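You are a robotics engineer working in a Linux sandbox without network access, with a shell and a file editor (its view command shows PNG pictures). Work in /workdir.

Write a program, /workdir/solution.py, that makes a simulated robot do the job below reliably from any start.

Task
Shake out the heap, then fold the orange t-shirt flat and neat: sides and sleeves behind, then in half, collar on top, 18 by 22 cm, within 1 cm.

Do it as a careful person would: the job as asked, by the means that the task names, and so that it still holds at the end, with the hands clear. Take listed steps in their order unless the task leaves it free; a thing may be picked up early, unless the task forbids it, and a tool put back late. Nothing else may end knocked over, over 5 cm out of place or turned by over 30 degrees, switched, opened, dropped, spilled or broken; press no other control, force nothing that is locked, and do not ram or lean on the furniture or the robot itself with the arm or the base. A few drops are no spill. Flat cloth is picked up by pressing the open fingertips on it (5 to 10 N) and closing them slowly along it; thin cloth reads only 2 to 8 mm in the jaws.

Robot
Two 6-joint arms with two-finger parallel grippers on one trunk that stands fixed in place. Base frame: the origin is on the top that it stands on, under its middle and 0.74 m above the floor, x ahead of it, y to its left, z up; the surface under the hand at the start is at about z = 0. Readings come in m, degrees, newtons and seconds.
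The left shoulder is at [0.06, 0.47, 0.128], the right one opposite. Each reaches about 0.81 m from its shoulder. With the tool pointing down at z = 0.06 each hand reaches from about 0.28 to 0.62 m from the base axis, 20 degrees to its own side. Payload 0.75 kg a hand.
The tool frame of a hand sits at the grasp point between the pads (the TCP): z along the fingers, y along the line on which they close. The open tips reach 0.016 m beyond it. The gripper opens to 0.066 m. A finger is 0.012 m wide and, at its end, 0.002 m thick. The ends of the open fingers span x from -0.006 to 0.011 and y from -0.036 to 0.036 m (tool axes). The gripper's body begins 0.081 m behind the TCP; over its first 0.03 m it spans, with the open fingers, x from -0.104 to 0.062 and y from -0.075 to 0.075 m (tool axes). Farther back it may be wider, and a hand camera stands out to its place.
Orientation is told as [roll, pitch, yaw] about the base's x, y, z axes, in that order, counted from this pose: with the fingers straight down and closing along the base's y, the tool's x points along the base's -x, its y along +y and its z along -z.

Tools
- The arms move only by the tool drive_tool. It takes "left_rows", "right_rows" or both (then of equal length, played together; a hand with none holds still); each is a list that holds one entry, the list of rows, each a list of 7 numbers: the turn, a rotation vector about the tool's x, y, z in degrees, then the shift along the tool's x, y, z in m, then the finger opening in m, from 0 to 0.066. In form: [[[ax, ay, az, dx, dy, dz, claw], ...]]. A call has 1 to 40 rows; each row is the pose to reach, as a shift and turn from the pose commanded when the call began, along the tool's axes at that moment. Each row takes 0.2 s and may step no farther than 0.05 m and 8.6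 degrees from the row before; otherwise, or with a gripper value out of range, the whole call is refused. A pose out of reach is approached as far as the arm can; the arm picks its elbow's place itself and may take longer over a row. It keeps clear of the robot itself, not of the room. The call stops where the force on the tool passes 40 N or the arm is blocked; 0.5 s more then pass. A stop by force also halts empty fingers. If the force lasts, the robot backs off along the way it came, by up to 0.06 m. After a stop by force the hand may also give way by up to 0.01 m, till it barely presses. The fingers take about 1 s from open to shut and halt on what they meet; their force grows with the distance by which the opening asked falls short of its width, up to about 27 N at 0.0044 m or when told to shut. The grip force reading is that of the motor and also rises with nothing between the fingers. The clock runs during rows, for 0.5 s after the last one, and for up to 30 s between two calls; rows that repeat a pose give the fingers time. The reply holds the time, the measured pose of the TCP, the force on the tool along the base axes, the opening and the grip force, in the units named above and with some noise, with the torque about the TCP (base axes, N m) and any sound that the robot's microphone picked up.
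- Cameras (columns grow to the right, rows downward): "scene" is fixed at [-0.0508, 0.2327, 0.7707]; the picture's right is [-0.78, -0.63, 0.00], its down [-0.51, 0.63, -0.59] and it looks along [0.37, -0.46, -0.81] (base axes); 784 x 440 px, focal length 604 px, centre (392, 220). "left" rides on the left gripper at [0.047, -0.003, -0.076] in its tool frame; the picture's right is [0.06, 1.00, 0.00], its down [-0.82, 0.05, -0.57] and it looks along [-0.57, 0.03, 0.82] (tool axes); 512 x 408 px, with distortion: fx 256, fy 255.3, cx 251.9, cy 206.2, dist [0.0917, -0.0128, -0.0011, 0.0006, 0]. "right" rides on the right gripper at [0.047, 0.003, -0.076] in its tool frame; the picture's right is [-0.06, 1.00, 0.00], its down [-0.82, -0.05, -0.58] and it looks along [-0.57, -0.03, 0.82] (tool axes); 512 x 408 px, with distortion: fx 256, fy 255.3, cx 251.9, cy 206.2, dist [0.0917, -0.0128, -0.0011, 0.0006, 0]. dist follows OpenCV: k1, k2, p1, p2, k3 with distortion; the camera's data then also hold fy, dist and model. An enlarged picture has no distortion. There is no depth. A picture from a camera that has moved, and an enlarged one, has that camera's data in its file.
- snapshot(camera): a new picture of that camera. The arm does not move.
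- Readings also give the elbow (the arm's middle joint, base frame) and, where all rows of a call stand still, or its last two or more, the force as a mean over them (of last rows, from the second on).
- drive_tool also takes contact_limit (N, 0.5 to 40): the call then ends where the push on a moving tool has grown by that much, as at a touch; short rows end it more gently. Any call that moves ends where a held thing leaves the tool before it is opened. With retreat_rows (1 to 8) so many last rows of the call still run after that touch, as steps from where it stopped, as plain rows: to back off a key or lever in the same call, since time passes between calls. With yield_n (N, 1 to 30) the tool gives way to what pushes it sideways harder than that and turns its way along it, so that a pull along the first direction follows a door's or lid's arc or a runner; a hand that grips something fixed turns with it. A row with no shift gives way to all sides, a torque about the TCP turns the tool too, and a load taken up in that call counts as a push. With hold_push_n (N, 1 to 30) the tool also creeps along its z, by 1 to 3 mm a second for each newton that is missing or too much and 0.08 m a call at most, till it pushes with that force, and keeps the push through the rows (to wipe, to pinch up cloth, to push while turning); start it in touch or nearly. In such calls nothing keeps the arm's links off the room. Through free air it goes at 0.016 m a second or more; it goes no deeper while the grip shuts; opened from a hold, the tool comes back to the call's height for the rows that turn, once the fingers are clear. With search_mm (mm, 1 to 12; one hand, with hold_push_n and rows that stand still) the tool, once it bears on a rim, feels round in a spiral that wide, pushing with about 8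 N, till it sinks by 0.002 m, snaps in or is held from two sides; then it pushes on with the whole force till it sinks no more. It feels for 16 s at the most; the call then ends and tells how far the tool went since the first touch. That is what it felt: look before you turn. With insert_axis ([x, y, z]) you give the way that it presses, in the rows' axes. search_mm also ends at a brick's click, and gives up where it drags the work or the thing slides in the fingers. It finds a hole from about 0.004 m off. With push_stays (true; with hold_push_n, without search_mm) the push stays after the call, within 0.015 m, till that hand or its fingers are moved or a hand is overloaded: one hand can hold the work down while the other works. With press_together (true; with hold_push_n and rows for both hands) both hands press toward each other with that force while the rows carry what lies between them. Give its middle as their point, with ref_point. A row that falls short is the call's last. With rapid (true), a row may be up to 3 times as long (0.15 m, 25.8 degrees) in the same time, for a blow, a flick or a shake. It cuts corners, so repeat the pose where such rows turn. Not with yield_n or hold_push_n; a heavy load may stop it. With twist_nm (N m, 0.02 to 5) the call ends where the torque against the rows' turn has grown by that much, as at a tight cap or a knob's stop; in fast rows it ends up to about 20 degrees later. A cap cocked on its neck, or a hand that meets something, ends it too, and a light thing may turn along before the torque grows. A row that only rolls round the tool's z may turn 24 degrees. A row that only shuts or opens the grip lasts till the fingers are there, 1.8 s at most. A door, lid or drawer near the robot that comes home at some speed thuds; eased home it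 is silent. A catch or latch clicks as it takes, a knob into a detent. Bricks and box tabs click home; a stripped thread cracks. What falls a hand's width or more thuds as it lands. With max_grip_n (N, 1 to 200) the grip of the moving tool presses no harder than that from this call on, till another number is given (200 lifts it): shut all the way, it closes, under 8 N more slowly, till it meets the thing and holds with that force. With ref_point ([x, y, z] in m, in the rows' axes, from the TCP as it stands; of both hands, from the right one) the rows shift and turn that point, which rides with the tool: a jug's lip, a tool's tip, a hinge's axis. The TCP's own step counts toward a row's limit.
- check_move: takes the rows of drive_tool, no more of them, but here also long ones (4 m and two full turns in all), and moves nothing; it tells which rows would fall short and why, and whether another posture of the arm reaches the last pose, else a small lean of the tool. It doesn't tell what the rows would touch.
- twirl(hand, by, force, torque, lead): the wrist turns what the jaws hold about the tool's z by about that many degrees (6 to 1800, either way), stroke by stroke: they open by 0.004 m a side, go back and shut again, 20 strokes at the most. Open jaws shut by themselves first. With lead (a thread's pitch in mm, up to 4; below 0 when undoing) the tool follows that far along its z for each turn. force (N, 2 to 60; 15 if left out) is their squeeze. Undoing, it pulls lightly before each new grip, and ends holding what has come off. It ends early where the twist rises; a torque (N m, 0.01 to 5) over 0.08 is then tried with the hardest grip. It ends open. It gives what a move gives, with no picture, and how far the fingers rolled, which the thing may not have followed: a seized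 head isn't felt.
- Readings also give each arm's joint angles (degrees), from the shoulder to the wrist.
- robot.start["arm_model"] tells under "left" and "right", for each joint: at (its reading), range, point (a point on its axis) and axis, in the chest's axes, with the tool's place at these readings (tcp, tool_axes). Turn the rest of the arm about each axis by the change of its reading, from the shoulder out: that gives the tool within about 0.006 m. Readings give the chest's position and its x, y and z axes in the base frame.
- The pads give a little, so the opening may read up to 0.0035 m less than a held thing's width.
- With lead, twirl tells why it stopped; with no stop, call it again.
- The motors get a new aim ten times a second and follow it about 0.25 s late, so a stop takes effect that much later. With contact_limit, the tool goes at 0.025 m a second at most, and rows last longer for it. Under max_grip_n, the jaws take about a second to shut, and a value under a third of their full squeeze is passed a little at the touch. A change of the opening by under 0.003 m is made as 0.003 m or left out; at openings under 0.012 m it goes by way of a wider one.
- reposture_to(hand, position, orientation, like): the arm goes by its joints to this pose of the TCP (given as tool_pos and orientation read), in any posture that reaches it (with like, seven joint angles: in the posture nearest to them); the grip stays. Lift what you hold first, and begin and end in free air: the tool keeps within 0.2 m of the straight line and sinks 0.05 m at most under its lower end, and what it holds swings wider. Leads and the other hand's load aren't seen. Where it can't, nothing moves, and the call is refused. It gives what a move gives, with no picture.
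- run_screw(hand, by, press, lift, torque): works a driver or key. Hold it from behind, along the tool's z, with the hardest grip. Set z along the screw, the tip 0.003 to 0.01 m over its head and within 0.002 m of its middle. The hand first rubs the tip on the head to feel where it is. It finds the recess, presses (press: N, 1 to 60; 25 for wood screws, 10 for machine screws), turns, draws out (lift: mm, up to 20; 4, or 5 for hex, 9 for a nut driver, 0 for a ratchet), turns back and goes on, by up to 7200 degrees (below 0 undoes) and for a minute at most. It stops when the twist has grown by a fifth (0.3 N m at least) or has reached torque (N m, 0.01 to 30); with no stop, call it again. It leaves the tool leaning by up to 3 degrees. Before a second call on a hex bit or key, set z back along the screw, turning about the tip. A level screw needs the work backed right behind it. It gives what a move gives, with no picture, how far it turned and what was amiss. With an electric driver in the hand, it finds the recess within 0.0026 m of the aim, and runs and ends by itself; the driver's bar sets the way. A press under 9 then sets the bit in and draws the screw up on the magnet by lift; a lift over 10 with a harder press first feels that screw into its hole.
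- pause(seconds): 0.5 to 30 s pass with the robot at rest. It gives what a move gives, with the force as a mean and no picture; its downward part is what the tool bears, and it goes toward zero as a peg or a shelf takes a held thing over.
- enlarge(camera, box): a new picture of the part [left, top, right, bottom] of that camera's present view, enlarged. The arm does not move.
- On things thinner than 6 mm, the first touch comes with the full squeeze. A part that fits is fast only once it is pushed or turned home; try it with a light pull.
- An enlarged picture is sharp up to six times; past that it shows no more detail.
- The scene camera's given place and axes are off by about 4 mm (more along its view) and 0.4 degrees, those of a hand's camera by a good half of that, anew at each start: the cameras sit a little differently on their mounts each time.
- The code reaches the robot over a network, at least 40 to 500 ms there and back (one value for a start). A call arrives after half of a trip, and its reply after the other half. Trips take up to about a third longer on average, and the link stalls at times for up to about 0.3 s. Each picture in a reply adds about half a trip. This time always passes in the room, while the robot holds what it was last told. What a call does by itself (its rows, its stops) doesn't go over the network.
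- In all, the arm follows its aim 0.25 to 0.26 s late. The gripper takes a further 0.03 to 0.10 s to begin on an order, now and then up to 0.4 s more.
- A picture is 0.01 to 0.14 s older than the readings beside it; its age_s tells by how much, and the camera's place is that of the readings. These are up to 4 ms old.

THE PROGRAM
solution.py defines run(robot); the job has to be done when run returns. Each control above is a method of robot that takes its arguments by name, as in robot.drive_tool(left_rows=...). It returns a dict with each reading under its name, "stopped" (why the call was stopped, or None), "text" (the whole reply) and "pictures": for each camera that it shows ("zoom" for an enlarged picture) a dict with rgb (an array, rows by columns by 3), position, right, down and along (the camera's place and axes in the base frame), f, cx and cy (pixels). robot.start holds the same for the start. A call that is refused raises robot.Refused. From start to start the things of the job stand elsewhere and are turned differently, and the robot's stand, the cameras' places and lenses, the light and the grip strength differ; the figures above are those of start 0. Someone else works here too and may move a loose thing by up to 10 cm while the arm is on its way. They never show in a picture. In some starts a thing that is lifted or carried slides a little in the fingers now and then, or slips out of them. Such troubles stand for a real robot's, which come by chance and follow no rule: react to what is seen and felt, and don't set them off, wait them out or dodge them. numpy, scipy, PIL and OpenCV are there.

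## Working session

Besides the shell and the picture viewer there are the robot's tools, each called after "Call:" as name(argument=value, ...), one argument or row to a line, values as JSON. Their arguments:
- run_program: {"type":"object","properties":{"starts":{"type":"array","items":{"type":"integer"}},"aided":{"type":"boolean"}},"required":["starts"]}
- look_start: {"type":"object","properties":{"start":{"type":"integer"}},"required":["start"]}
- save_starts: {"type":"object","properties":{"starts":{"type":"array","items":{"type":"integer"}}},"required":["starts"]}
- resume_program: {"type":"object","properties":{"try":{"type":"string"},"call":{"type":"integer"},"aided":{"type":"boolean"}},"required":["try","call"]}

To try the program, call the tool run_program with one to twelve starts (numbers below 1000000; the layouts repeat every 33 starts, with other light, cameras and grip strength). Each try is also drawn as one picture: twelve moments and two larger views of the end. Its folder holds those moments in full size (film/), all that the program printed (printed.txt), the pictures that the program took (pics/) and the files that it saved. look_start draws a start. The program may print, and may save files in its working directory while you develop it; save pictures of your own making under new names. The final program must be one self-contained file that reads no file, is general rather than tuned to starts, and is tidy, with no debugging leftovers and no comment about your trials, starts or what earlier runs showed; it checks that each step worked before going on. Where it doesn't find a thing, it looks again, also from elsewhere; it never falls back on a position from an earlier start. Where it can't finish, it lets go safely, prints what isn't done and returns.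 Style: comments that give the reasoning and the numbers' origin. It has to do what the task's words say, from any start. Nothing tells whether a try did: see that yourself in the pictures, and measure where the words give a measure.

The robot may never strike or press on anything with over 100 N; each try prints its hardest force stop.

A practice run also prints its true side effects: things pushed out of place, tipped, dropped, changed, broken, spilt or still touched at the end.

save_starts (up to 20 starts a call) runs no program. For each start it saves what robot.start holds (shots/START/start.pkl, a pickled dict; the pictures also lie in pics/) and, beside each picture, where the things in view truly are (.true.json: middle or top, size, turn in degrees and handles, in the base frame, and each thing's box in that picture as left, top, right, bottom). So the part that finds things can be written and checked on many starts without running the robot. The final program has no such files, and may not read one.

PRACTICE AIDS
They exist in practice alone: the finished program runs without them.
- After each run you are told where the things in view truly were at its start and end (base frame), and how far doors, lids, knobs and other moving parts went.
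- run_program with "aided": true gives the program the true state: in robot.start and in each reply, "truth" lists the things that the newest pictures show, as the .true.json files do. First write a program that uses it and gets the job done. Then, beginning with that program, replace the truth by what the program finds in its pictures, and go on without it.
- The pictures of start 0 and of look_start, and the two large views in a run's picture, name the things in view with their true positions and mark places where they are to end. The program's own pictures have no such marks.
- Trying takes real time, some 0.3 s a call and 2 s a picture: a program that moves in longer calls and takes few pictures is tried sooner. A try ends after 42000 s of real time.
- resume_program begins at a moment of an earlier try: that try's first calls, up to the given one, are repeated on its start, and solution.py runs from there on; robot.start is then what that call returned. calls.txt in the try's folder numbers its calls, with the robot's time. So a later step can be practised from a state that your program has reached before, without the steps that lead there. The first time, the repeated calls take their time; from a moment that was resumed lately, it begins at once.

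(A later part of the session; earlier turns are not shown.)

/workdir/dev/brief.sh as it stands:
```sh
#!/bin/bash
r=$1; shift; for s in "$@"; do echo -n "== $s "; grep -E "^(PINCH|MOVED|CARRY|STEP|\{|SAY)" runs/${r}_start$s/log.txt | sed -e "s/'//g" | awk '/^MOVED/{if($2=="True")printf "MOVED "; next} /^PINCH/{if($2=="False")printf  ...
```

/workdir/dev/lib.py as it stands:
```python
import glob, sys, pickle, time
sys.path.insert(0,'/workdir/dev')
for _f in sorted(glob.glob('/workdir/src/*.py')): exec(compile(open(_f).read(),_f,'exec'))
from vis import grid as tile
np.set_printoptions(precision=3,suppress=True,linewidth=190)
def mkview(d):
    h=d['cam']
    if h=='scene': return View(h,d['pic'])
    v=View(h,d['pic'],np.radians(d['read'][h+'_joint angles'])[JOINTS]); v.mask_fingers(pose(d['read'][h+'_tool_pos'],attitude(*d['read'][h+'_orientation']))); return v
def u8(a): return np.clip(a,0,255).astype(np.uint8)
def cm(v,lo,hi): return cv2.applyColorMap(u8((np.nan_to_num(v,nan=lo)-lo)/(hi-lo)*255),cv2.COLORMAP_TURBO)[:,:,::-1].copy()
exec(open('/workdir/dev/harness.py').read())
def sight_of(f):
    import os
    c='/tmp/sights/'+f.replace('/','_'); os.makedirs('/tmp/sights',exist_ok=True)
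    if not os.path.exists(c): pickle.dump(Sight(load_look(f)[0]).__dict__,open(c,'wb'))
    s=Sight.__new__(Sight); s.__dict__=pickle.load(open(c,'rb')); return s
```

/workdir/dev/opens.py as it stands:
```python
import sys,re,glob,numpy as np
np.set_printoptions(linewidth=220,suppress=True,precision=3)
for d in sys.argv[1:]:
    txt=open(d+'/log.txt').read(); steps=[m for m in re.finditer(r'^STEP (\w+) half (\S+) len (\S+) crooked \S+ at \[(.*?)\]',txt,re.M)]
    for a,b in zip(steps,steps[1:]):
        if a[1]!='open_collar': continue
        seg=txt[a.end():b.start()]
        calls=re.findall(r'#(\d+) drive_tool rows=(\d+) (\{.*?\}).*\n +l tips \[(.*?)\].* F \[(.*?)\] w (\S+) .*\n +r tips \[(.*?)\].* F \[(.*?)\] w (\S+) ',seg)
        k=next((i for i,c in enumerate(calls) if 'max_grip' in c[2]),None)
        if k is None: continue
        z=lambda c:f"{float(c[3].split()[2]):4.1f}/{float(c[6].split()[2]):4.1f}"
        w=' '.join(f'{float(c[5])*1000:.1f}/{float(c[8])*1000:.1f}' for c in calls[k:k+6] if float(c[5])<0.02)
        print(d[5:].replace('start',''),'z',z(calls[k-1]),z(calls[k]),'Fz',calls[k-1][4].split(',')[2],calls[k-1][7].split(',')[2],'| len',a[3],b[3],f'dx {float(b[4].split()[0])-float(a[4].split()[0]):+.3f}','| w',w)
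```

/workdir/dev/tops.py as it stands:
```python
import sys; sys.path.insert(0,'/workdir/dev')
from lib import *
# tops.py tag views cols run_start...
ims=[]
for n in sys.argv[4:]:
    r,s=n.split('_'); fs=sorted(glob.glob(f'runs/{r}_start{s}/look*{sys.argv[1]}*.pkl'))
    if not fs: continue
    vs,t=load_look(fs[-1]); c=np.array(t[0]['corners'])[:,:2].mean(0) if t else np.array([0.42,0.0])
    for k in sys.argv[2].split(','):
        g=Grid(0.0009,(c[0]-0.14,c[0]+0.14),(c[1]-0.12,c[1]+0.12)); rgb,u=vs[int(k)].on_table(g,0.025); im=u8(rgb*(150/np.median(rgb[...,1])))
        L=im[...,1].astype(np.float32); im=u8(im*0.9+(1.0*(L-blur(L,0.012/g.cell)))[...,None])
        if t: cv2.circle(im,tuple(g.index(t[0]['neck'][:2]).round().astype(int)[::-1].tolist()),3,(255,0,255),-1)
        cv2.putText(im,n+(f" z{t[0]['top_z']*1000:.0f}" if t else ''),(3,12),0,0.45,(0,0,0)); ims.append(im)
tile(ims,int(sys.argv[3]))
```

```bash
cd /workdir; S="37 52 56 61 62 63 64 66 67 69 70 71"; bash dev/brief.sh 023 $S; python3 dev/edges.py 023 $S; python3 dev/halfan.py 023_{37,61,62,63,64,66,67,69,70,71} | cut -c1-150; python3 dev/opens.py runs/023_start*; rm -f /tmp/m.png; python3 dev/tops.py end 5 5 023_{37,61,62,63,64,66,67,69,70,71}
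```

```text
== 37 {drop: .006, half_arc: .085}
SH(.073 .229 [.366,-.09] 51.2°) O(.157 .300 [.54,-.025] 6.0°) C(.156 .420 [.529,-.019] 5.7°) S(.158 .412 [.521,-.022] 6.8°) H(.157 .425 [.484,-.004] 1.0°) Fl(.156 .423 [.527,-.002] .2°) Fr(.119 .422 [.529,-.029] -.8°) HALF(.081 .425 [.534,-.002] -1.0°) end(.083 .211 [.525,-.003] -2.4°) RECT [.17 .215]
== 52 {drop: .0, half_arc: .085}
SH(.077 .206 [.419,.056] 36.2°) O(.156 .303 [.543,-.026] 4.2°) CF O(.158 .302 [.528,-.023] 3.9°) CF O(.158 .302 [.516,-.015] 1.1°) CF O(.157 .296 [.504,-.017] .5°) stretch(.144 .317 [.377,-.024] -1.9°) stretch(.131 .357 [.533,-.015] 7.0°) SH(.132 .354 [.529,-.023] 1.1°) stretch(.157 .331 [.58,.003] .8°) stretch(.156 .338 [.587,-.01] 3.4°) stretch(.156 .344 [.598,-.007] 2.5°) stretch(.156 .337 [.601,-.004] .7°) stretch(.156 .326 [.601,.003] -2.2°) SH(.156 .322 [.601,.003] -1.4°) stretch(.154 .324 [.581,-.007] 2.0°) stretch(.153 .329 [.591,-0.] 1.0°) stretch(.154 .334 [.601,.001] .4°) stretch(.155 .334 [.601,-.003] .9°) stretch(.156 .332 [.601,-.003] 1.0°) O(.156 .322 [.601,0.] -.2°) O(.156 .287 [.464,-.022] 4.3°) EMPTY[.0042,.0] CF O(.157 .287 [.451,-.021] 4.4°) CF fail(.157 .281 [.44,-.019] 3.4°) RECT [.28 .479]
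== 56 {drop: .0, half_arc: .085}
SH(.077 .204 [.412,-.03] 37.6°) O(.155 .314 [.546,-.024] 8.5°) EMPTY[.0,.0025] CF O(.158 .303 [.53,-.032] 1.6°) CF stretch(.159 .290 [.521,-.029] 9.8°) O(.157 .295 [.553,-.003] .7°) CF O(.153 .289 [.536,-.002] -.9°) CF O(.153 .292 [.525,-.008] .2°) CF O(.153 .291 [.513,-.014] 1.9°) stretch(.148 .315 [.381,-.034] -3.5°) stretch(.143 .348 [.52,-.053] 23.8°) stretch(.136 .405 [.578,-.032] 11.6°) stretch(.144 .414 [.498,-.005] 4.1°) SH(.145 .419 [.525,.001] 2.1°) stretch(.152 .322 [.564,.006] -3.5°) O(.151 .323 [.571,-.002] -1.8°) CF O(.151 .329 [.568,-.012] .4°) CF O(.152 .334 [.561,-.018] 2.7°) EMPTY[.0,.0042] CF O(.154 .324 [.547,-.011] .4°) stretch(.156 .267 [.393,.016] -1.2°) stretch(.152 .349 [.524,.006] -3.7°) stretch(.152 .349 [.536,-.002] -1.2°) stretch(.154 .353 [.544,.01] -4.1°) SH(.154 .347 [.557,-.002] -.2°) stretch(.156 .325 [.577,.019] -3.2°) 
== 61 {drop: .006, half_arc: .085}
SH(.074 .236 [.37,-.107] 45.8°) O(.158 .306 [.549,-.027] 6.4°) C(.158 .424 [.547,-.029] 9.3°) S(.159 .414 [.541,-.029] 9.3°) H(.158 .425 [.5,.005] 1.3°) Fl(.158 .431 [.529,.002] .4°) Fr(.120 .430 [.531,-.029] -.3°) HALF(.079 .431 [.536,.005] -1.1°) end(.081 .211 [.539,.016] -4.2°) RECT [.17 .213]
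== 62 {drop: .0, half_arc: .12}
SH(.075 .230 [.274,-.039] 4.8°) O(.159 .307 [.547,-.022] 6.3°) C(.159 .425 [.542,-.011] 4.4°) S(.160 .420 [.534,-.015] 6.0°) H(.159 .431 [.51,.002] .7°) Fl(.160 .429 [.525,.002] -.9°) Fr(.121 .426 [.526,-.03] -1.6°) HALF(.082 .435 [.533,.002] -2.1°) end(.085 .209 [.539,.007] -4.6°) RECT [.176 .215]
== 63 {drop: .006, half_arc: .12}
SH(.076 .212 [.395,-.012] 33.1°) O(.157 .303 [.543,-.032] 4.2°) C(.157 .428 [.537,-.032] 5.7°) S(.158 .413 [.526,-.033] 7.2°) H(.158 .428 [.494,-.009] 3.5°) Fl(.156 .429 [.527,.001] .6°) Fr(.122 .434 [.532,-.028] .9°) HALF(.085 .433 [.536,-.004] 2.6°) EMPTY[.0083,.0017] CF HALF(.085 .426 [.525,-.005] 2.4°) end(.087 .215 [.525,-.009] 4.9°) RECT [.179 .225]
== 64 {drop: .0, half_arc: .085}
SH(.074 .231 [.354,-.042] 51.5°) O(.157 .299 [.542,-.024] 4.7°) C(.157 .420 [.534,-.02] 5.6°) S(.158 .397 [.507,-.037] 8.8°) H(.158 .406 [.475,.007] .4°) Fl(.157 .428 [.531,-.002] .7°) Fr(.121 .427 [.53,-.029] .6°) HALF(.080 .430 [.535,.001] 1.1°) end(.083 .211 [.533,.002] .2°) RECT [.17 .218]
== 66 {drop: .0, half_arc: .12}
SH(.078 .204 [.292,-.125] 3.0°) O(.159 .308 [.538,-.032] 9.0°) C(.159 .427 [.527,-.032] 1.3°) S(.160 .415 [.517,-.035] 12.7°) H(.159 .428 [.484,.002] 1.7°) Fl(.159 .432 [.527,-.002] .6°) Fr(.121 .435 [.529,-.03] .4°) HALF(.085 .437 [.531,-.002] .6°) end(.087 .216 [.535,.004] -2.7°) RECT [.179 .22]
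== 67 {drop: .006, half_arc: .12}
SH(.073 .232 [.395,-.048] 34.4°) O(.159 .303 [.545,-.019] 2.9°) C(.159 .428 [.539,-.009] 1.6°) S(.159 .418 [.532,-.01] 4.0°) H(.159 .437 [.51,-.002] .8°) Fl(.158 .437 [.529,.001] -.7°) Fr(.118 .437 [.531,-.029] -1.4°) HALF(.080 .438 [.532,-.002] .4°) end(.083 .213 [.531,-0.] 1.4°) RECT [.168 .218]
== 69 {drop: .006, half_arc: .085}
SH(.072 .235 [.39,-.051] 38.8°) O(.158 .305 [.541,-.016] 8.1°) C(.158 .420 [.533,-.012] 7.7°) S(.159 .406 [.524,-.013] 9.5°) H(.159 .429 [.488,.008] 1.0°) Fl(.158 .423 [.525,.004] -.6°) Fr(.120 .429 [.529,-.028] -1.1°) HALF(.083 .430 [.529,.003] -2.6°) end(.086 .215 [.529,.004] -3.7°) RECT [.178 .218]
== 70 {drop: .0, half_arc: .12}
SH(.074 .230 [.376,-.085] 45.6°) O(.158 .303 [.542,-.024] 6.3°) C(.158 .422 [.53,-.023] 7.2°) S(.158 .405 [.517,-.019] 7.8°) H(.158 .432 [.491,-.004] 1.5°) Fl(.157 .433 [.531,-.004] .1°) Fr(.121 .431 [.532,-.028] -2.2°) HALF(.081 .434 [.536,-.001] -2.2°) end(.083 .212 [.53,.009] -5.8°) RECT [.169 .216]
== 71 {drop: .006, half_arc: .12}
SH(.079 .206 [.292,.041] 44.1°) O(.159 .301 [.54,-.026] 6.2°) C(.158 .423 [.525,-.024] 6.4°) S(.159 .411 [.52,-.024] 6.8°) H(.158 .423 [.493,.001] .3°) Fl(.158 .430 [.53,-.003] 2.1°) Fr(.119 .437 [.529,-.037] 2.2°) HALF(.081 .437 [.533,-.008] 1.7°) end(.083 .212 [.532,-.003] .6°) RECT [.172 .214]
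 37 first  75  81  79  77  77  81  73  74  77  79 z32 | strip 159 159 165 163 163 159 159 159 157 158 z48 | end 159 166 169 167 168 len 213 210 207 208 211 true 207 163 206 165 z52
 52
 56
 61 first  83  79  83  83  85  88  84  84  90  82 z38 | strip 161 155 157 161 161 159 159 159 165 159 z39 | end 172 166 164 164 164 len 203 206 205 212 211 true 206 161 196 161 z45
 62 first  90  87  85  83  79  79  81  80  82  79 z49 | strip 169 167 165 165 163 161 161 159 159 151 z54 | end 172 174 171 167 166 len 214 212 202 210 209 true 203 168 207 164 z49
 63 first  63  80  87  91  93  93  84  82  91  84 z28 | strip 165 167 171 175 171 171 173 173 176 175 z36 | end 170 170 176 178 178 len 210 208 206 214 224 true 164 206 172 213 z47
 64 first  81  85  85  83  83  83  80  80  83  81 z40 | strip 161 161 161 161 161 161 159 157 163 159 z41 | end 165 167 167 163 163 len 205 203 211 211 217 true 205 169 201 160 z44
 66 first  85  85  85  87  83  83  82  80  82  78 z38 | strip 169 173 171 169 167 167 163 162 163 153 z43 | end 167 173 173 178 170 len 209 212 205 217 220 true 218 175 208 163 z58
 67 first  73  77  81  79  79  81  76  75  78  81 z36 | strip 159 161 161 159 161 161 159 155 161 159 z33 | end 163 167 163 165 165 len 211 209 213 213 217 true 210 165 202 164 z47
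 69 first  75  81  83  83  81  85  80  80  85  82 z29 | strip 159 165 168 170 171 171 169 170 173 165 z33 | end 162 167 174 175 171 len 218 211 209 210 216 true 209 164 213 167 z43
 70 first  88  85  86  85  84  83  84  83  85  86 z37 | strip 165 161 161 163 161 165 163 161 163 159 z51 | end 163 157 166 164 164 len 212 209 210 187 214 true 208 171 211 166 z53
 71 first  68  81  82  79  83  83  77  76  78  77 z34 | strip 159 161 163 165 165 164 163 163 169 163 z34 | end 165 163 167 169 169 len 216 211 209 209 213 true 207 168 209 166 z44
023_37 hem 534->524 (-10) neck0 125 neck1 484 crease 320 len 204 pinch x 132 129 z 6 7 land x 480 488 z 100 103 mid 307 crease-mid 13 w 7.8/4.5 15.6/1
023_61 hem 524->528 (+4) neck0 116 neck1 509 crease 329 len 199 pinch x 133 125 z 8 7 land x 486 498 z 101 104 mid 310 crease-mid 19 w 4.1/2.9 15.8/15
023_62 hem 524->532 (+7) neck0 114 neck1 494 crease 328 len 204 pinch x 125 124 z 6 8 land x 485 500 z 109 107 mid 308 crease-mid 19 w 3.4/3.1 16.3/16
023_63 hem 521->518 (-2) neck0 113 neck1 477 crease 314 len 204 pinch x 144 115 z 7 6 land x 460 478 z 103 103 mid 299 crease-mid 15 w 4.3/7.3 15.8/15
023_64 hem 528->526 (-2) neck0 119 neck1 498 crease 326 len 200 pinch x 136 121 z 7 9 land x 487 499 z 107 108 mid 311 crease-mid 16 w 4.6/2.7 16.3/15
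023_66 hem 524->528 (+4) neck0 110 neck1 470 crease 320 len 208 pinch x 123 116 z 8 8 land x 489 493 z 108 110 mid 305 crease-mid 15 w 8.2/3.4 16.3/15
023_67 hem 520->520 (+0) neck0 110 neck1 487 crease 318 len 202 pinch x 122 119 z 6 8 land x 491 494 z 102 104 mid 307 crease-mid 12 w 3.0/2.0 15.8/15
023_69 hem 522->522 (+0) neck0 116 neck1 488 crease 318 len 204 pinch x 130 129 z 8 7 land x 474 485 z 103 106 mid 305 crease-mid 13 w 4.0/3.2 16.1/16
023_70 hem 531->526 (-4) neck0 122 neck1 494 crease 324 len 203 pinch x 124 134 z 5 6 land x 490 492 z 109 109 mid 310 crease-mid 14 w 2.3/7.6 16.5/16
023_71 hem 522->522 (+0) neck0 115 neck1 490 crease 319 len 203 pinch x 130 128 z 6 7 land x 490 483 z 100 101 mid 308 crease-mid 11 w 3.6/3.7 16.3/15
023_37 z  9.9/ 9.5  7.6/ 7.0 Fz  6.9  5.0 | len 0.300 0.420 dx -0.011 | w 2.4/2.1 2.4/2.1 2.1/2.1 2.4/2.1 2.4/2.1
023_52 z  9.6/ 9.4  7.1/ 7.3 Fz  4.0  5.3 | len 0.303 0.302 dx -0.015 | w 1.9/3.5
023_52 z  9.3/ 9.7  7.5/ 6.8 Fz  5.0  5.9 | len 0.302 0.302 dx -0.012 | w 1.9/3.5
023_52 z  9.3/10.2  7.6/ 7.8 Fz  5.9  5.9 | len 0.302 0.296 dx -0.012 | w 2.6/3.5
023_52 z  8.7/11.0  7.3/ 8.3 Fz  5.3  5.9 | len 0.296 0.317 dx -0.127 | w 2.2/3.8 2.2/3.8 2.2/3.8 2.2/3.8 2.2/3.8
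023_52 z  9.2/11.6  7.3/ 8.6 Fz  5.1  4.7 | len 0.322 0.287 dx -0.137 | w 3.2/2.6 3.2/2.6 3.2/2.6 3.2/2.6 3.2/2.6
023_52 z  9.4/12.0  7.5/ 8.3 Fz  4.8  6.4 | len 0.287 0.287 dx -0.013 | w 4.2/0.0
023_52 z  9.7/11.3  7.6/ 8.0 Fz  5.3  6.7 | len 0.287 0.281 dx -0.011 | w 3.8/2.9
023_56 z  9.2/10.0  7.1/ 8.9 Fz  5.8  4.7 | len 0.314 0.303 dx -0.016 | w 0.0/2.5
023_56 z  8.8/10.5  7.9/ 8.4 Fz  6.3  5.1 | len 0.303 0.290 dx -0.009 | w 3.4/3.0
023_56 z  8.6/ 9.8  7.8/ 8.0 Fz  5.4  6.1 | len 0.295 0.289 dx -0.017 | w 4.0/3.6
023_56 z 10.0/10.5  7.6/ 8.6 Fz  5.7  6.0 | len 0.289 0.292 dx -0.011 | w 2.9/3.6
023_56 z  9.8/11.2  8.0/ 9.4 Fz  4.5  6.2 | len 0.292 0.291 dx -0.012 | w 2.9/3.6
023_56 z  9.7/12.0  8.3/10.1 Fz  5.8  6.6 | len 0.291 0.315 dx -0.132 | w 2.9/3.2 2.9/3.0 2.9/3.0 2.9/3.0 2.9/3.0
023_56 z  9.8/11.8  7.5/ 9.8 Fz  4.9  7.3 | len 0.323 0.329 dx -0.003 | w 2.3/4.2
023_56 z  9.5/12.6  7.0/ 9.5 Fz  6.3  6.4 | len 0.329 0.334 dx -0.007 | w 2.3/7.8 2.3/7.8 2.3/7.8 2.3/7.8 2.3/7.8
023_56 z  9.3/13.3  7.1/11.3 Fz  2.8  6.7 | len 0.334 0.324 dx -0.014 | w 0.0/4.2
023_56 z  8.8/13.9  6.7/10.9 Fz  5.1  6.8 | len 0.324 0.267 dx -0.154 | w 4.0/4.2 4.0/4.2 4.0/4.2 4.0/4.2 4.0/4.2
023_61 z 10.5/ 9.6  8.4/ 7.3 Fz  6.0  4.7 | len 0.306 0.424 dx -0.002 | w 1.9/1.9 1.9/1.9 1.9/1.9 1.9/1.9 1.9/1.9
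023_62 z  8.7/ 8.7  6.8/ 6.5 Fz  5.5  5.4 | len 0.307 0.425 dx -0.005 | w 2.0/2.0 2.0/2.0 2.0/2.0 2.0/2.0 2.0/2.0
023_63 z  8.0/ 9.9  6.0/ 7.7 Fz  3.8  5.8 | len 0.303 0.428 dx -0.006 | w 2.3/2.3 2.0/2.3 2.0/2.3 2.3/2.3 2.3/2.3
023_64 z  9.1/ 9.9  7.5/ 8.2 Fz  6.2  4.5 | len 0.299 0.420 dx -0.008 | w 2.3/2.3 2.3/2.3 2.3/2.3 2.3/2.3 2.3/2.3
023_66 z  9.6/ 9.3  7.3/ 7.6 Fz  6.0  6.4 | len 0.308 0.427 dx -0.011 | w 2.4/2.9 2.2/2.9 2.2/2.9 2.2/2.9 2.2/2.9
023_67 z  8.6/ 9.9  6.2/ 7.7 Fz  3.8  6.8 | len 0.303 0.428 dx -0.006 | w 2.0/2.0 2.0/2.0 2.0/2.0 2.0/2.0 2.0/2.0
023_69 z  8.4/ 9.0  6.9/ 6.2 Fz  5.9  4.6 | len 0.305 0.420 dx -0.008 | w 1.9/2.1 1.9/2.1 1.9/2.1 1.9/2.1 1.9/2.1
023_70 z  7.9/ 9.5  5.3/ 6.7 Fz  3.4  4.7 | len 0.303 0.422 dx -0.012 | w 2.3/2.3 2.3/2.3 2.3/2.3 2.3/2.3 2.3/2.3
023_71 z  9.0/ 9.8  7.5/ 8.2 Fz  5.8  7.5 | len 0.301 0.423 dx -0.015 | w 1.9/2.7 1.9/2.7 1.9/2.7 1.9/2.7 1.9/2.7
```

View /tmp/m.png

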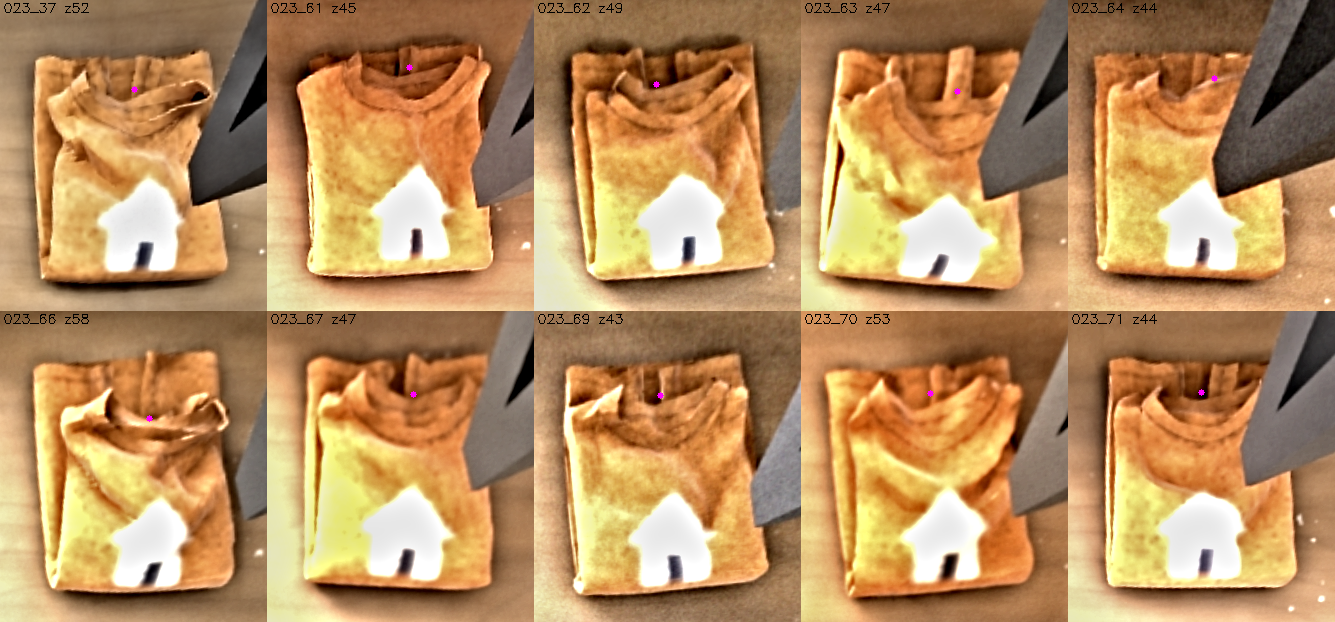

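```bash
cd /workdir; ls; wc -l src/*.py dev/harness.py dev/watch.py dev/x13.py; cat dev/x13.py; cat src/g_work.py
```

```text
dev
pics
runs
shots
solution.py
src
start0
  136 src/a_kin.py
  268 src/b_cal.py
  180 src/c_move.py
  143 src/d_see.py
   49 src/e_eyes.py
  132 src/f_shape.py
  226 src/g_work.py
  130 src/h_job.py
   67 dev/harness.py
   22 dev/watch.py
    5 dev/x13.py
 1358 total
def run(robot):
    P,hands,eyes=setup(robot); n=START%12; job=Job(hands,eyes); watch(P,hands,eyes,job)
    V.update(drop=(0.0,0.006)[n%2],half_arc=(0.085,0.12)[n//2%2])
    log({k:V[k] for k in ('drop','half_arc')})
    work(job)


# ---------------------------------------------------------------- the work

WIDTH, LENGTH, TOLERANCE = 0.18, 0.22, 0.01         # the packet that the task asks for
HEM_X = 0.53                              # with the hem here, both hands reach all that they have to
V = dict(hem_crease=0.091, top_crease=0.084, hem_c=0.015, cuff_c=0.022, hem_height=0.042, hem_land=0.024, drop=0.0,
         half_open=0.042, half_in=0.012, half_slide=0.007, half_c=0.016, half_margin=0.016, half_land=0.036, half_arc=0.085)


def opposite(side):
    return SIDES[side == "left"]


class Folder:
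    """The steps of the job. Each returns whether the hands did their part; a look then tells the result."""

    def __init__(self, hands, eyes):
        self.hands, self.eyes = hands, eyes
        self.misses = 0                         # failed attempts in a row, up to 3
        self.widths = {}                        # what the jaws read at the last pinch
        self.tilts = dict.fromkeys(SIDES, 7.0)  # degrees; see open_collar
        self.half = None                        # half the open shirt's width

    def bite(self):
        """After each miss the fingers go this much farther in from the edge."""
        return 0.003 * self.misses

    def press(self):
        """Aimed this far into the table, the soft joints press with 5 to 10 N."""
        return -0.003 - 0.001 * self.misses

    def pinch(self, goals, opening, slides=None, above=0.08, stand=0, stages=(0.0,), most=WIDE):
        """Sets the open fingertips on the cloth and shuts them. Lets go again unless all hold, and not too much."""
        hands, self.widths = self.hands, {}
        goals = {side: hands.nearest(side, T) for side, T in goals.items()}
        if not apart(*goals.values()):
            raise OutOfReach()
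        # A leaning finger touches with its corner, 0.008 m from its middle.
        goals = {side: shifted(T, 0.008 * abs(T[2, 0]) * UP) for side, T in goals.items()}

        def over(height):
            return {side: shifted(T, height * UP) for side, T in goals.items()}

        self.eyes.go(stand)
        # One arm travels at a time, as their ways may cross.
        down = (all(hands.travel({side: T}, opening) for side, T in over(above).items())
                and hands.follow({side: [(T, opening)] for side, T in over(0.028).items()}, 0.025)
                and all(hands.home_in(over(height), opening) for height in stages))
        if down and not self.eyes.moved():
            self.widths = hands.shut(slides or dict.fromkeys(SIDES, (0.0, 0.0)))
            if all(FIRM < width < most for width in self.widths.values()):
                return True
        hands.let_go(SIDES, opening, ease=0.012)
        return False

    def carry(self, goals, paths, opening, slides=None, strokes=None, **options):
        """Pinches, takes the cloth along these poses and lets go. If a hand loses it, both go back."""
        hands, count = self.hands, len(paths["left"])
        paths = {side: [hands.nearest(side, T) for T in path] for side, path in paths.items()}
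        for side, stroke in (strokes or {}).items():
            hands.nearest(side, shifted(paths[side][-1], stroke))
        if not self.pinch(goals, opening, slides, **options):
            return False
        starts = {side: shifted(hands.aimed(side), 0.02 * UP) for side in SIDES}
        for first, last in ((0, 2), (2, 4), (4, count - 1)):
            arrived = hands.follow({side: [(T, 0.0) for T in path[first:last]] for side, path in paths.items()}, 0.028)
            if not (arrived and all(hands.holds(side) for side in SIDES)):
                back = last - 1 if arrived else first
                hands.follow({side: [(T, 0.0) for T in path[:back][::-1] + [starts[side]]]
                              for side, path in paths.items()}, 0.028)
                hands.let_go(SIDES)
                return False
        hands.home_in({side: path[-1] for side, path in paths.items()}, 0.0)
        hands.let_go(SIDES, 0.016 if strokes else 0.03, strokes=strokes)
        return True

    def put_down(self):
        """Lowers whatever the hands still hold, and lets go of it."""
        hands = self.hands
        shut = [side for side in SIDES if hands.opening[side] == 0]
        if shut:
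            hands.follow({side: [(shifted(hands.aimed(side), min(0.04 - tips(hands.aimed(side))[2], 0.0) * UP), 0.0)]
                          for side in shut}, 0.028)
            hands.let_go(shut)

    def shake_out(self, ends):
        """Lifts the shirt by two ends, shakes it, and draws it over the table toward the robot."""
        hands = self.hands

        def held(x, half, z, inward, forward=0.0):
            return {side: (grip((x, SIGN[side] * half), z, (0, -SIGN[side]), (forward, -SIGN[side] * inward)), 0.0)
                    for side in SIDES}

        def along(stops, *pace, **options):
            arrived = hands.follow({side: [stop[side] for stop in stops] for side in SIDES}, *pace, **options)
            return arrived and all(hands.holds(side) for side in SIDES)

        for lean in (15, 22, 29, 36):
            goals = {side: grip(xy - self.bite() * out, self.press(), -out, -lean * out) for side, (xy, out) in ends.items()}
            if apart(*goals.values()):
                break
        if not self.pinch(goals, 0.045, above=0.13):
            return False
        raised = {side: (shifted(hands.aimed(side), 0.10 * UP), 0.0) for side in SIDES}
        shakes = [held(x, 0.23, z, 50) for x, z in [(0.38, 0.41), (0.28, 0.46)] * 2 + [(0.34, 0.44)]]
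        done = (along([raised, held(0.30, 0.17, 0.30, 30), held(0.32, 0.23, 0.45, 50)], 0.045)
                and along(shakes, 0.125, 25, rapid=True)
                and along([held(0.55, 0.235, 0.36, 35, 20), held(0.54, 0.235, 0.29, 30, 10), held(0.46, 0.235, 0.19, 20),
                           held(0.28, 0.235, 0.025, 15)], 0.035))
        if not done:
            along([held(0.30, 0.235, 0.03, 15)], 0.035)
        hands.let_go(SIDES, 0.045)
        return done

    def open_collar(self, shirt, seams):
        """Turns back the shoulders, which have fallen onto the body.

        The jaws straddle the seam, tilted so that one finger rests on the shoulder and the other
        passes over the body. Two layers read up to 3.3 mm: more means too little tilt, nothing too much.
        """
        goals, paths, most = {}, {}, 0.0033
        for side, u in seams.items():
            k, inward, tilt = SIGN[side], -SIGN[side] * shirt.v, self.tilts[side]
            a, b = shirt.xy(u + 0.022, k * 0.105), shirt.xy(0.395, k * 0.11)
            goals[side] = grip(a, 0.0025 + 0.023 * np.radians(tilt), inward, 20 * inward - tilt * shirt.u)
            paths[side] = swing(a, b, 0.07, 0.018, inward, [20 * inward] * 2)
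        worked = self.carry(goals, paths, 0.046, stages=(0.006, 0.0), most=most if self.misses < 3 else WIDE)
        for side, width in self.widths.items():
            self.tilts[side] += 1.5 * (width >= most) - 1.5 * (width <= FIRM)
        return worked

    def draw(self, grips, targets, height):
        """Lifts cloth a little and draws it to the targets. A grip is a spot, facing, lean and slide."""
        goals, paths, slides = {}, {}, {}
        for side, (a, facing, lean, slides[side]) in grips.items():
            goals[side], a = grip(a, self.press(), facing, lean), a + slides[side]
            paths[side] = [grip(a + t * (targets[side] - a), 0.015 + share * (height - 0.015), facing, lean)
                           for t, share in ((0, 0.3), (0, 1), (0.2, 1), (0.45, 0.8), (0.75, 0.45), (0.9, 0.18), (1, 0))]
        return self.carry(goals, paths, 0.036, slides)

    def spread_sleeves(self, shirt):
        """Draws the cuffs apart, which takes out the pleat that is left between them."""
        grips, targets = {}, {}
        for side in SIDES:
            k, (u, v) = SIGN[side], shirt.cuff(side)
            grips[side] = shirt.xy(u - 0.012, k * (v - 0.012 - self.bite())), -shirt.u, np.zeros(2), -0.01 * k * shirt.v
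            targets[side] = shirt.xy(0.315, k * min(v + 0.015, 0.228))
        return self.draw(grips, targets, 0.06)

    def hem_grip(self, shirt, side):
        """At a corner of the hem the jaws close across the side, leaning so that the hand clears the wall."""
        k, edge = SIGN[side], shirt.edge(side, 0.025)
        spot = shirt.xy(shirt.hem(k * (edge - 0.015)) + 0.016, k * (edge - 0.005 - self.bite()))
        return spot, -shirt.u, -22 * shirt.u, -0.012 * k * shirt.v

    @staticmethod
    def homeward(shirt, places, way):
        """Where places (u, v) belong with the hem at HEM_X, moved along way till none is pushed back."""
        targets = {side: np.array([HEM_X - u, v]) for side, (u, v) in places.items()}
        lack = max((shirt.xy(*places[side]) - targets[side]) @ way for side in SIDES) + 0.004
        # Nearer than 0.115 m, the collar would meet the trunk's foot.
        room = (min(target[0] for target in targets.values()) - 0.115) / max(-way[0], 1e-3)
        return {side: target + max(min(lack, room), 0.0) * way for side, target in targets.items()}

    def pull_hem(self, shirt):
        grips = {side: self.hem_grip(shirt, side) for side in SIDES}
        places = {side: shirt.uv(spot + 0.7 * slide) for side, (spot, _, _, slide) in grips.items()}
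        return self.draw(grips, self.homeward(shirt, places, -shirt.u), 0.03)

    def pull_shoulders(self, shirt):
        grips, places = {}, {}
        for side in SIDES:
            k = SIGN[side]
            v = min(0.15, shirt.edge(side, 0.33) - 0.02)
            u, facing = shirt.top(k * v) - 0.008 - self.bite(), unit(0.47 * shirt.u - k * shirt.v)
            grips[side] = shirt.xy(u, k * v), facing, 15 * facing, -0.008 * shirt.u
            places[side] = max(u - 0.008, 0.378), k * (v + 0.004)
        return self.draw(grips, self.homeward(shirt, places, shirt.u), 0.06)

    def fold_side(self, shirt, side):
        """Turns one side over with both hands: the near one at the hem, the far one at the cuff."""
        second = shirt.half < 0.145
        if second:
            shirt.align(side, self.half)
        else:
            self.half = shirt.half
        other, k = opposite(side), SIGN[side]

        def way(u, v):
            return u * shirt.u + k * v * shirt.v

        spot, facing, lean, slide = self.hem_grip(shirt, side)
        u, v = shirt.uv(spot) * [1, k]
        b = shirt.xy(u, k * (2 * V["hem_crease"] - v + V["hem_c"]))
        goals, slides = {side: grip(spot, self.press(), facing, lean)}, {side: slide}
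        paths = {side: swing(spot + slide, b, V["hem_height"], V["hem_land"], facing, [lean, lean])}

        out, into = turned(np.array([0.0, 1.0]), 40), turned(np.array([0.0, 1.0]), 130)
        spot = shirt.cuff(side) - (0.016 + self.bite()) * out + 0.006 * into
        u, v = spot + 0.012 * into
        a, b = shirt.xy(*spot * [1, k]), shirt.xy(u, k * (2 * V["top_crease"] - v + V["cuff_c"]))
        facing, slides[other] = way(*out), 0.008 * way(*into)
        for lean in (25, 30, 35, 40, 45):
            goals[other] = grip(a, self.press(), facing, lean * facing)
            q = self.hands.arms[other].reach(goals[other])
            if q is not None and gap(self.hands.arms[other].true_pose(q), goals[other])[1] < 1:
                break
        paths[other] = swing(a + slides[other], b, 0.55 * (v - V["top_crease"]), 0.034 if second else 0.024, facing,
                             [lean * facing, 40 * facing], -k * 90)
        strokes = {side: np.r_[way(0, -0.03), -V["drop"]], other: np.r_[-0.03 * facing, -V["drop"]]}
        return self.carry(goals, paths, 0.036, slides, strokes, stand=1)

    def fold_half(self, strip):
        """Turns the collar's half over onto the hem's."""
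        edges = {side: np.median(strip.edge(side, np.linspace(0.36, 0.39, 7))) for side in SIDES}
        half, goals, paths = sum(edges.values()) / 2, {}, {}
        for side in SIDES:
            k, inward, margin = SIGN[side], -SIGN[side] * strip.v, V["half_margin"] + self.bite()
            v = k * (edges[side] - margin)
            u = strip.top(v) - V["half_in"] - self.bite()
            a, b = strip.xy(u, v), strip.xy(2 * LENGTH + V["half_c"] - (u - V["half_open"] / 2), k * (half - margin))
            goals[side] = grip(a, self.press() + 0.003, inward, 28 * inward)
            paths[side] = swing(a, b, V["half_arc"], V["half_land"], inward, [28 * inward] * 2)
        return self.carry(goals, paths, V["half_open"], dict.fromkeys(SIDES, -V["half_slide"] * strip.u),
                          dict.fromkeys(SIDES, np.r_[-0.02 * strip.u, -V["drop"]]))
```

```bash
cd /workdir; cat src/h_job.py; cat src/f_shape.py
```

```text
# ---------------------------------------------------------------- the job

class Job:
    """Looks, does the step that the shirt's shape calls for, and looks again."""

    def __init__(self, hands, eyes):
        self.hands, self.eyes, self.folder = hands, eyes, Folder(hands, eyes)
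        self.shakes = 0
        self.made = []                          # the steps made since the last shake
        self.astray = False                     # whether the last step was out of reach

    def do(self):
        """Returns the folded shirt's layout. Eight steps get there; the rest are for mending."""
        folder, failures = self.folder, 0
        for _ in range(24):
            sight = self.eyes.look()
            step = self.choose(sight)
            if step is None:
                return Layout(sight)
            try:
                self.astray, worked = False, step[0](*step[1:])
            except OutOfReach:
                folder.put_down()
                self.astray, worked = True, False
            failures = 0 if worked else failures + 1
            folder.misses = min(failures, 3)
            if failures == 6:
                break
            if worked and step[0] == folder.shake_out:
                self.shakes, self.made = self.shakes + 1, []
            elif worked:
                self.made.append(step[0])
        raise Unfinished(f"the shirt is not folded; the step '{step[0].__name__}' was as far as it got")

    def choose(self, sight):
        folder = self.folder
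        if self.shakes == 0:
            return folder.shake_out, far_ends(sight)
        shirt = Layout(sight)
        if folder.fold_half in self.made:
            return None
        if shirt.crooked < 0.02 and shirt.length > 0.37 and self.astray:
            return self.toward_place(shirt) or (folder.pull_hem, shirt)
        if shirt.crooked < 0.015 and 0.148 < shirt.half < 0.17:
            step = self.for_open(shirt)
            if step:
                return step
        elif shirt.crooked < 0.02 and shirt.length > 0.37 and shirt.half < 0.14:
            # A sleeve stands out by 0.07 m or more, the shoulder of a folded side by less than 0.04.
            side = max(SIDES, key=shirt.overhang)
            if shirt.half > 0.105 and shirt.overhang(side) > 0.05:
                return folder.fold_side, shirt, side
            if shirt.half <= 0.105 and shirt.overhang(side) < 0.06:
                return folder.fold_half, shirt
        if 0.13 < shirt.half < 0.18 and not self.astray and folder.fold_side not in self.made and self.stretches() < 5:
            return self.stretch, shirt
        if self.shakes > 2:
            raise Unfinished("the shirt does not open flat, so it is not folded")
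        return folder.shake_out, far_ends(sight, (-0.7, 1.0))

    def stretch(self, shirt):
        """A body that lies askew or pleated comes right when it is drawn back and forth."""
        back = shirt.length > 0.37 and self.stretches() % 2
        return self.folder.pull_shoulders(shirt) if back else self.folder.pull_hem(shirt)

    def stretches(self):
        return self.made.count(self.stretch)

    def for_open(self, shirt):
        folder = self.folder
        if shirt.length < 0.335:
            seams = {side: shirt.seam(side, 0.105) for side in SIDES}
            if None in seams.values():
                return None
            if self.stretches() == 0 and any(shirt.rucked(side, seams[side]) for side in SIDES):
                return self.stretch, shirt
            return folder.open_collar, shirt, seams
        if shirt.length < 0.37:
            return None
        if shirt.shows_front():
            raise Unfinished("the shirt lies open but face up, so it is not folded")
        for step in (folder.spread_sleeves, folder.pull_shoulders, folder.pull_hem):
            if step not in self.made:
                return step, shirt
        if shirt.length < 0.415 and self.made[-1] == folder.pull_hem and self.made.count(folder.pull_shoulders) < 2:
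            return folder.pull_shoulders, shirt
        pulls = self.made.count(folder.pull_shoulders) + self.made.count(folder.pull_hem)
        return pulls < 6 and self.toward_place(shirt) or (folder.fold_side, shirt, "left")

    def toward_place(self, shirt):
        """The pull that brings the shirt nearer to where it is folded, or None if it lies there."""
        (x, y), sideways = shirt.origin, shirt.xy(0.32, 0.0)[1]
        if x < HEM_X - 0.02:
            return self.folder.pull_hem, shirt
        if x > HEM_X + 0.02 or abs(sideways) > 0.018:
            return self.folder.pull_shoulders, shirt
        if abs(y) > 0.035:
            return self.folder.pull_hem, shirt
        return None


def report(packet):
    width, length = packet.size()
    print(f"The shirt is folded to {100 * width:.1f} by {100 * length:.1f} cm.")
    if max(abs(width - WIDTH), abs(length - LENGTH)) > TOLERANCE:
        print("Not done: that is more than 1 cm off 18 by 22 cm.")
    if not packet.shows_front():
        print("Not done: the front with the collar is not seen on top.")


def work(job):
    robot = job.hands.robot
    try:
        for side in SIDES:
            job.hands.place(side, *job.eyes.stand(0, side))
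        report(job.do())
    except (Unfinished, OutOfReach, robot.Refused) as trouble:
        print(f"Not done: {trouble}.")
    try:
        job.folder.put_down()
        job.eyes.go(0)
    except (OutOfReach, robot.Refused) as trouble:
        print(f"The hands could not be taken away: {trouble}.")


def run(robot):
    hands = Hands(robot)
    work(Job(hands, Eyes(hands)))


# ---------------------------------------------------------------- the shirt's shape

def outline(mask):
    rim = max(cv2.findContours(mask.astype(np.uint8), cv2.RETR_EXTERNAL, cv2.CHAIN_APPROX_NONE)[0], key=len)
    return MAP.place(rim[:, 0, ::-1])


def far_ends(sight, toward=None):
    """For each hand a spot just inside an end of the outline, and the way outward.

    The ends are the two farthest apart, or else those farthest along toward and its mirror image.
    """
    rim, cells = outline(sight.mask), MAP.xy[sight.mask]
    if toward is None:
        apart = np.linalg.norm(rim[:, None] - rim[None], axis=2)
        ends = sorted(rim[list(np.unravel_index(apart.argmax(), apart.shape))], key=lambda end: -end[1])
    else:
        ends = [rim[np.argmax(rim @ np.multiply(toward, (1, SIGN[side])))] for side in SIDES]
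    found = {}
    for side, end in zip(SIDES, ends):
        outward = SIGN[side] * unit(ends[0] - ends[1])
        tip = ((end - cells) @ outward < 0.03) & (np.linalg.norm(cells - end, axis=1) < 0.05)
        found[side] = cells[tip].mean(0), outward
    return found


def line_fit(t, values):
    """Slope and intercept of a line through most of the points."""
    weight = np.ones(len(t))
    for _ in range(5):
        line = np.polyfit(t, values, 1, w=weight)
        weight = 1 / np.hypot(1, (values - np.polyval(line, t)) / 0.003)
    return line


class Layout:
    """Coordinates on a shirt whose hem lies away from the robot, folded or not.

    u runs from the hem toward the collar, v from midway between the sides to the robot's left.
    The sides' edges below the sleeves give the direction. `crooked` is how far those edges and
    the hem are from three sides of a rectangle.
    """

    def __init__(self, sight):
        self.sight, self.points = sight, MAP.xy[sight.mask]
        rim = outline(sight.mask)
        left, right = (rim[np.argmax(rim @ [1.0, 0.5 * SIGN[side]])] for side in SIDES)
        self.set_axes((left + right) / 2, across(unit(left - right + [0.0, 1e-6])))
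        us, shares = np.arange(0.03, 0.18, 0.004), np.linspace(-0.8, 0.8, 15)
        for _ in range(3):
            lines = np.array([line_fit(us, SIGN[side] * self.edge(side, us)) for side in SIDES])
            self.half = np.polyval(lines[0] - lines[1], us.mean()) / 2
            slope, middle = lines.mean(0)
            hem = np.median(self.hem(middle + shares * self.half))
            self.set_axes(self.xy(hem, middle), unit(self.u + slope * self.v))
        self.length = self.cells[:, 0].max()
        errors = [self.edge(side, us) - self.half for side in SIDES] + [self.hem(shares * self.half)]
        self.crooked = max(np.percentile(np.abs(error), 85) for error in errors)

    def set_axes(self, origin, u):
        self.origin, self.u, self.v = origin, u, -across(u)
        self.cells = self.uv(self.points)

    def align(self, side, half):
        """Lays the axes along the edge of that side, half inside it: the body's middle, with the other side folded."""
        us = np.arange(0.03, 0.20, 0.004)
        slope, edge = line_fit(us, SIGN[side] * self.edge(side, us))
        self.set_axes(self.xy(0.0, edge - SIGN[side] * half), unit(self.u + slope * self.v))

    def uv(self, xy):
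        return (xy - self.origin) @ np.array([self.u, self.v]).T

    def xy(self, u, v):
        return self.origin + np.multiply.outer(u, self.u) + np.multiply.outer(v, self.v)

    def extent(self, axis, sign, places):
        """How far the cloth goes along one axis, at these places on the other; 0 where there is none."""
        found = [sign * self.cells[np.abs(self.cells[:, 1 - axis] - place) < 0.002, axis] for place in np.ravel(places)]
        return np.reshape([f.max() + MAP.cell / 4 if len(f) else 0.0 for f in found], np.shape(places))

    def edge(self, side, u):
        return self.extent(1, SIGN[side], u)

    def top(self, v):
        return self.extent(0, 1, v)

    def hem(self, v):
        return -self.extent(0, -1, v)

    def overhang(self, side):
        """How far anything sticks out beyond the line of that side."""
        return (SIGN[side] * self.cells[:, 1]).max() - self.half

    def size(self):
        """Width and length: midway between the mean extents and the smallest rectangle round it all."""
        us, vs = np.linspace(0.15, 0.85, 15) * self.length, np.linspace(-0.75, 0.75, 15) * self.half
        means = np.mean(self.edge("left", us) + self.edge("right", us)), np.mean(self.top(vs) - self.hem(vs))
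        _, sides, turn = cv2.minAreaRect(self.cells.astype(np.float32))
        return (np.add(means, sides[::-1] if abs(np.cos(np.radians(turn))) > 0.707 else sides)) / 2

    def shows_front(self):
        """The front's white print covers about 25 cm2 on the middle line; glare whitens the sleeves."""
        return (np.abs(self.uv(MAP.xy[self.sight.white])[:, 1]) < 0.04).sum() * MAP.cell ** 2 > 0.001

    def cuff(self, side):
        """The outer corner of a sleeve, as u and distance from the middle."""
        cells = self.cells[self.cells[:, 0] > 0.18] * [1.0, SIGN[side]]
        reach = cells @ [0.25, 1.0]
        return cells[reach > reach.max() - 0.004].mean(0)

    def seam(self, side, v):
        """The u at which a turned-down shoulder begins at that distance from the middle, or None.

        Its seam stands as a roll 0.03 m wide and 0.01 m above the body, and slopes by about 0.55.
        """
        us, vs = np.arange(0.06, self.length - 0.03, 0.002), v + np.linspace(-0.012, 0.024, 10)
        heights = MAP.at(self.sight.height, self.xy(*np.broadcast_arrays(us[None], SIGN[side] * vs[:, None])))
        raised = np.clip(heights - np.median(heights[:, :25]), 0, 0.01)
        # The first step up on the way from the hem counts, so raised cloth already passed is a penalty.
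        steps = ndimage.correlate1d(raised, np.repeat([-0.1, 0.1], 10), axis=1, mode="nearest")
        steps -= np.cumsum(raised, 1) / 50
        if np.median(steps.max(1)) < 0.003:
            return None
        return np.median(us[steps.argmax(1)] - 0.55 * (vs - v))

    def rucked(self, side, seam):
        """Whether the body has a wrinkle just before the shoulder's seam, where a finger would catch it."""
        us, vs = np.meshgrid(np.arange(-0.07, -0.015, 0.002), np.arange(0.06, 0.125, 0.002))
        before = MAP.at(self.sight.height, self.xy(seam + us + 0.55 * (vs - 0.105), SIGN[side] * vs))
        return np.percentile(before, 85) - np.median(self.sight.height[self.sight.mask][self.cells[:, 0] < 0.11]) > 0.001
```

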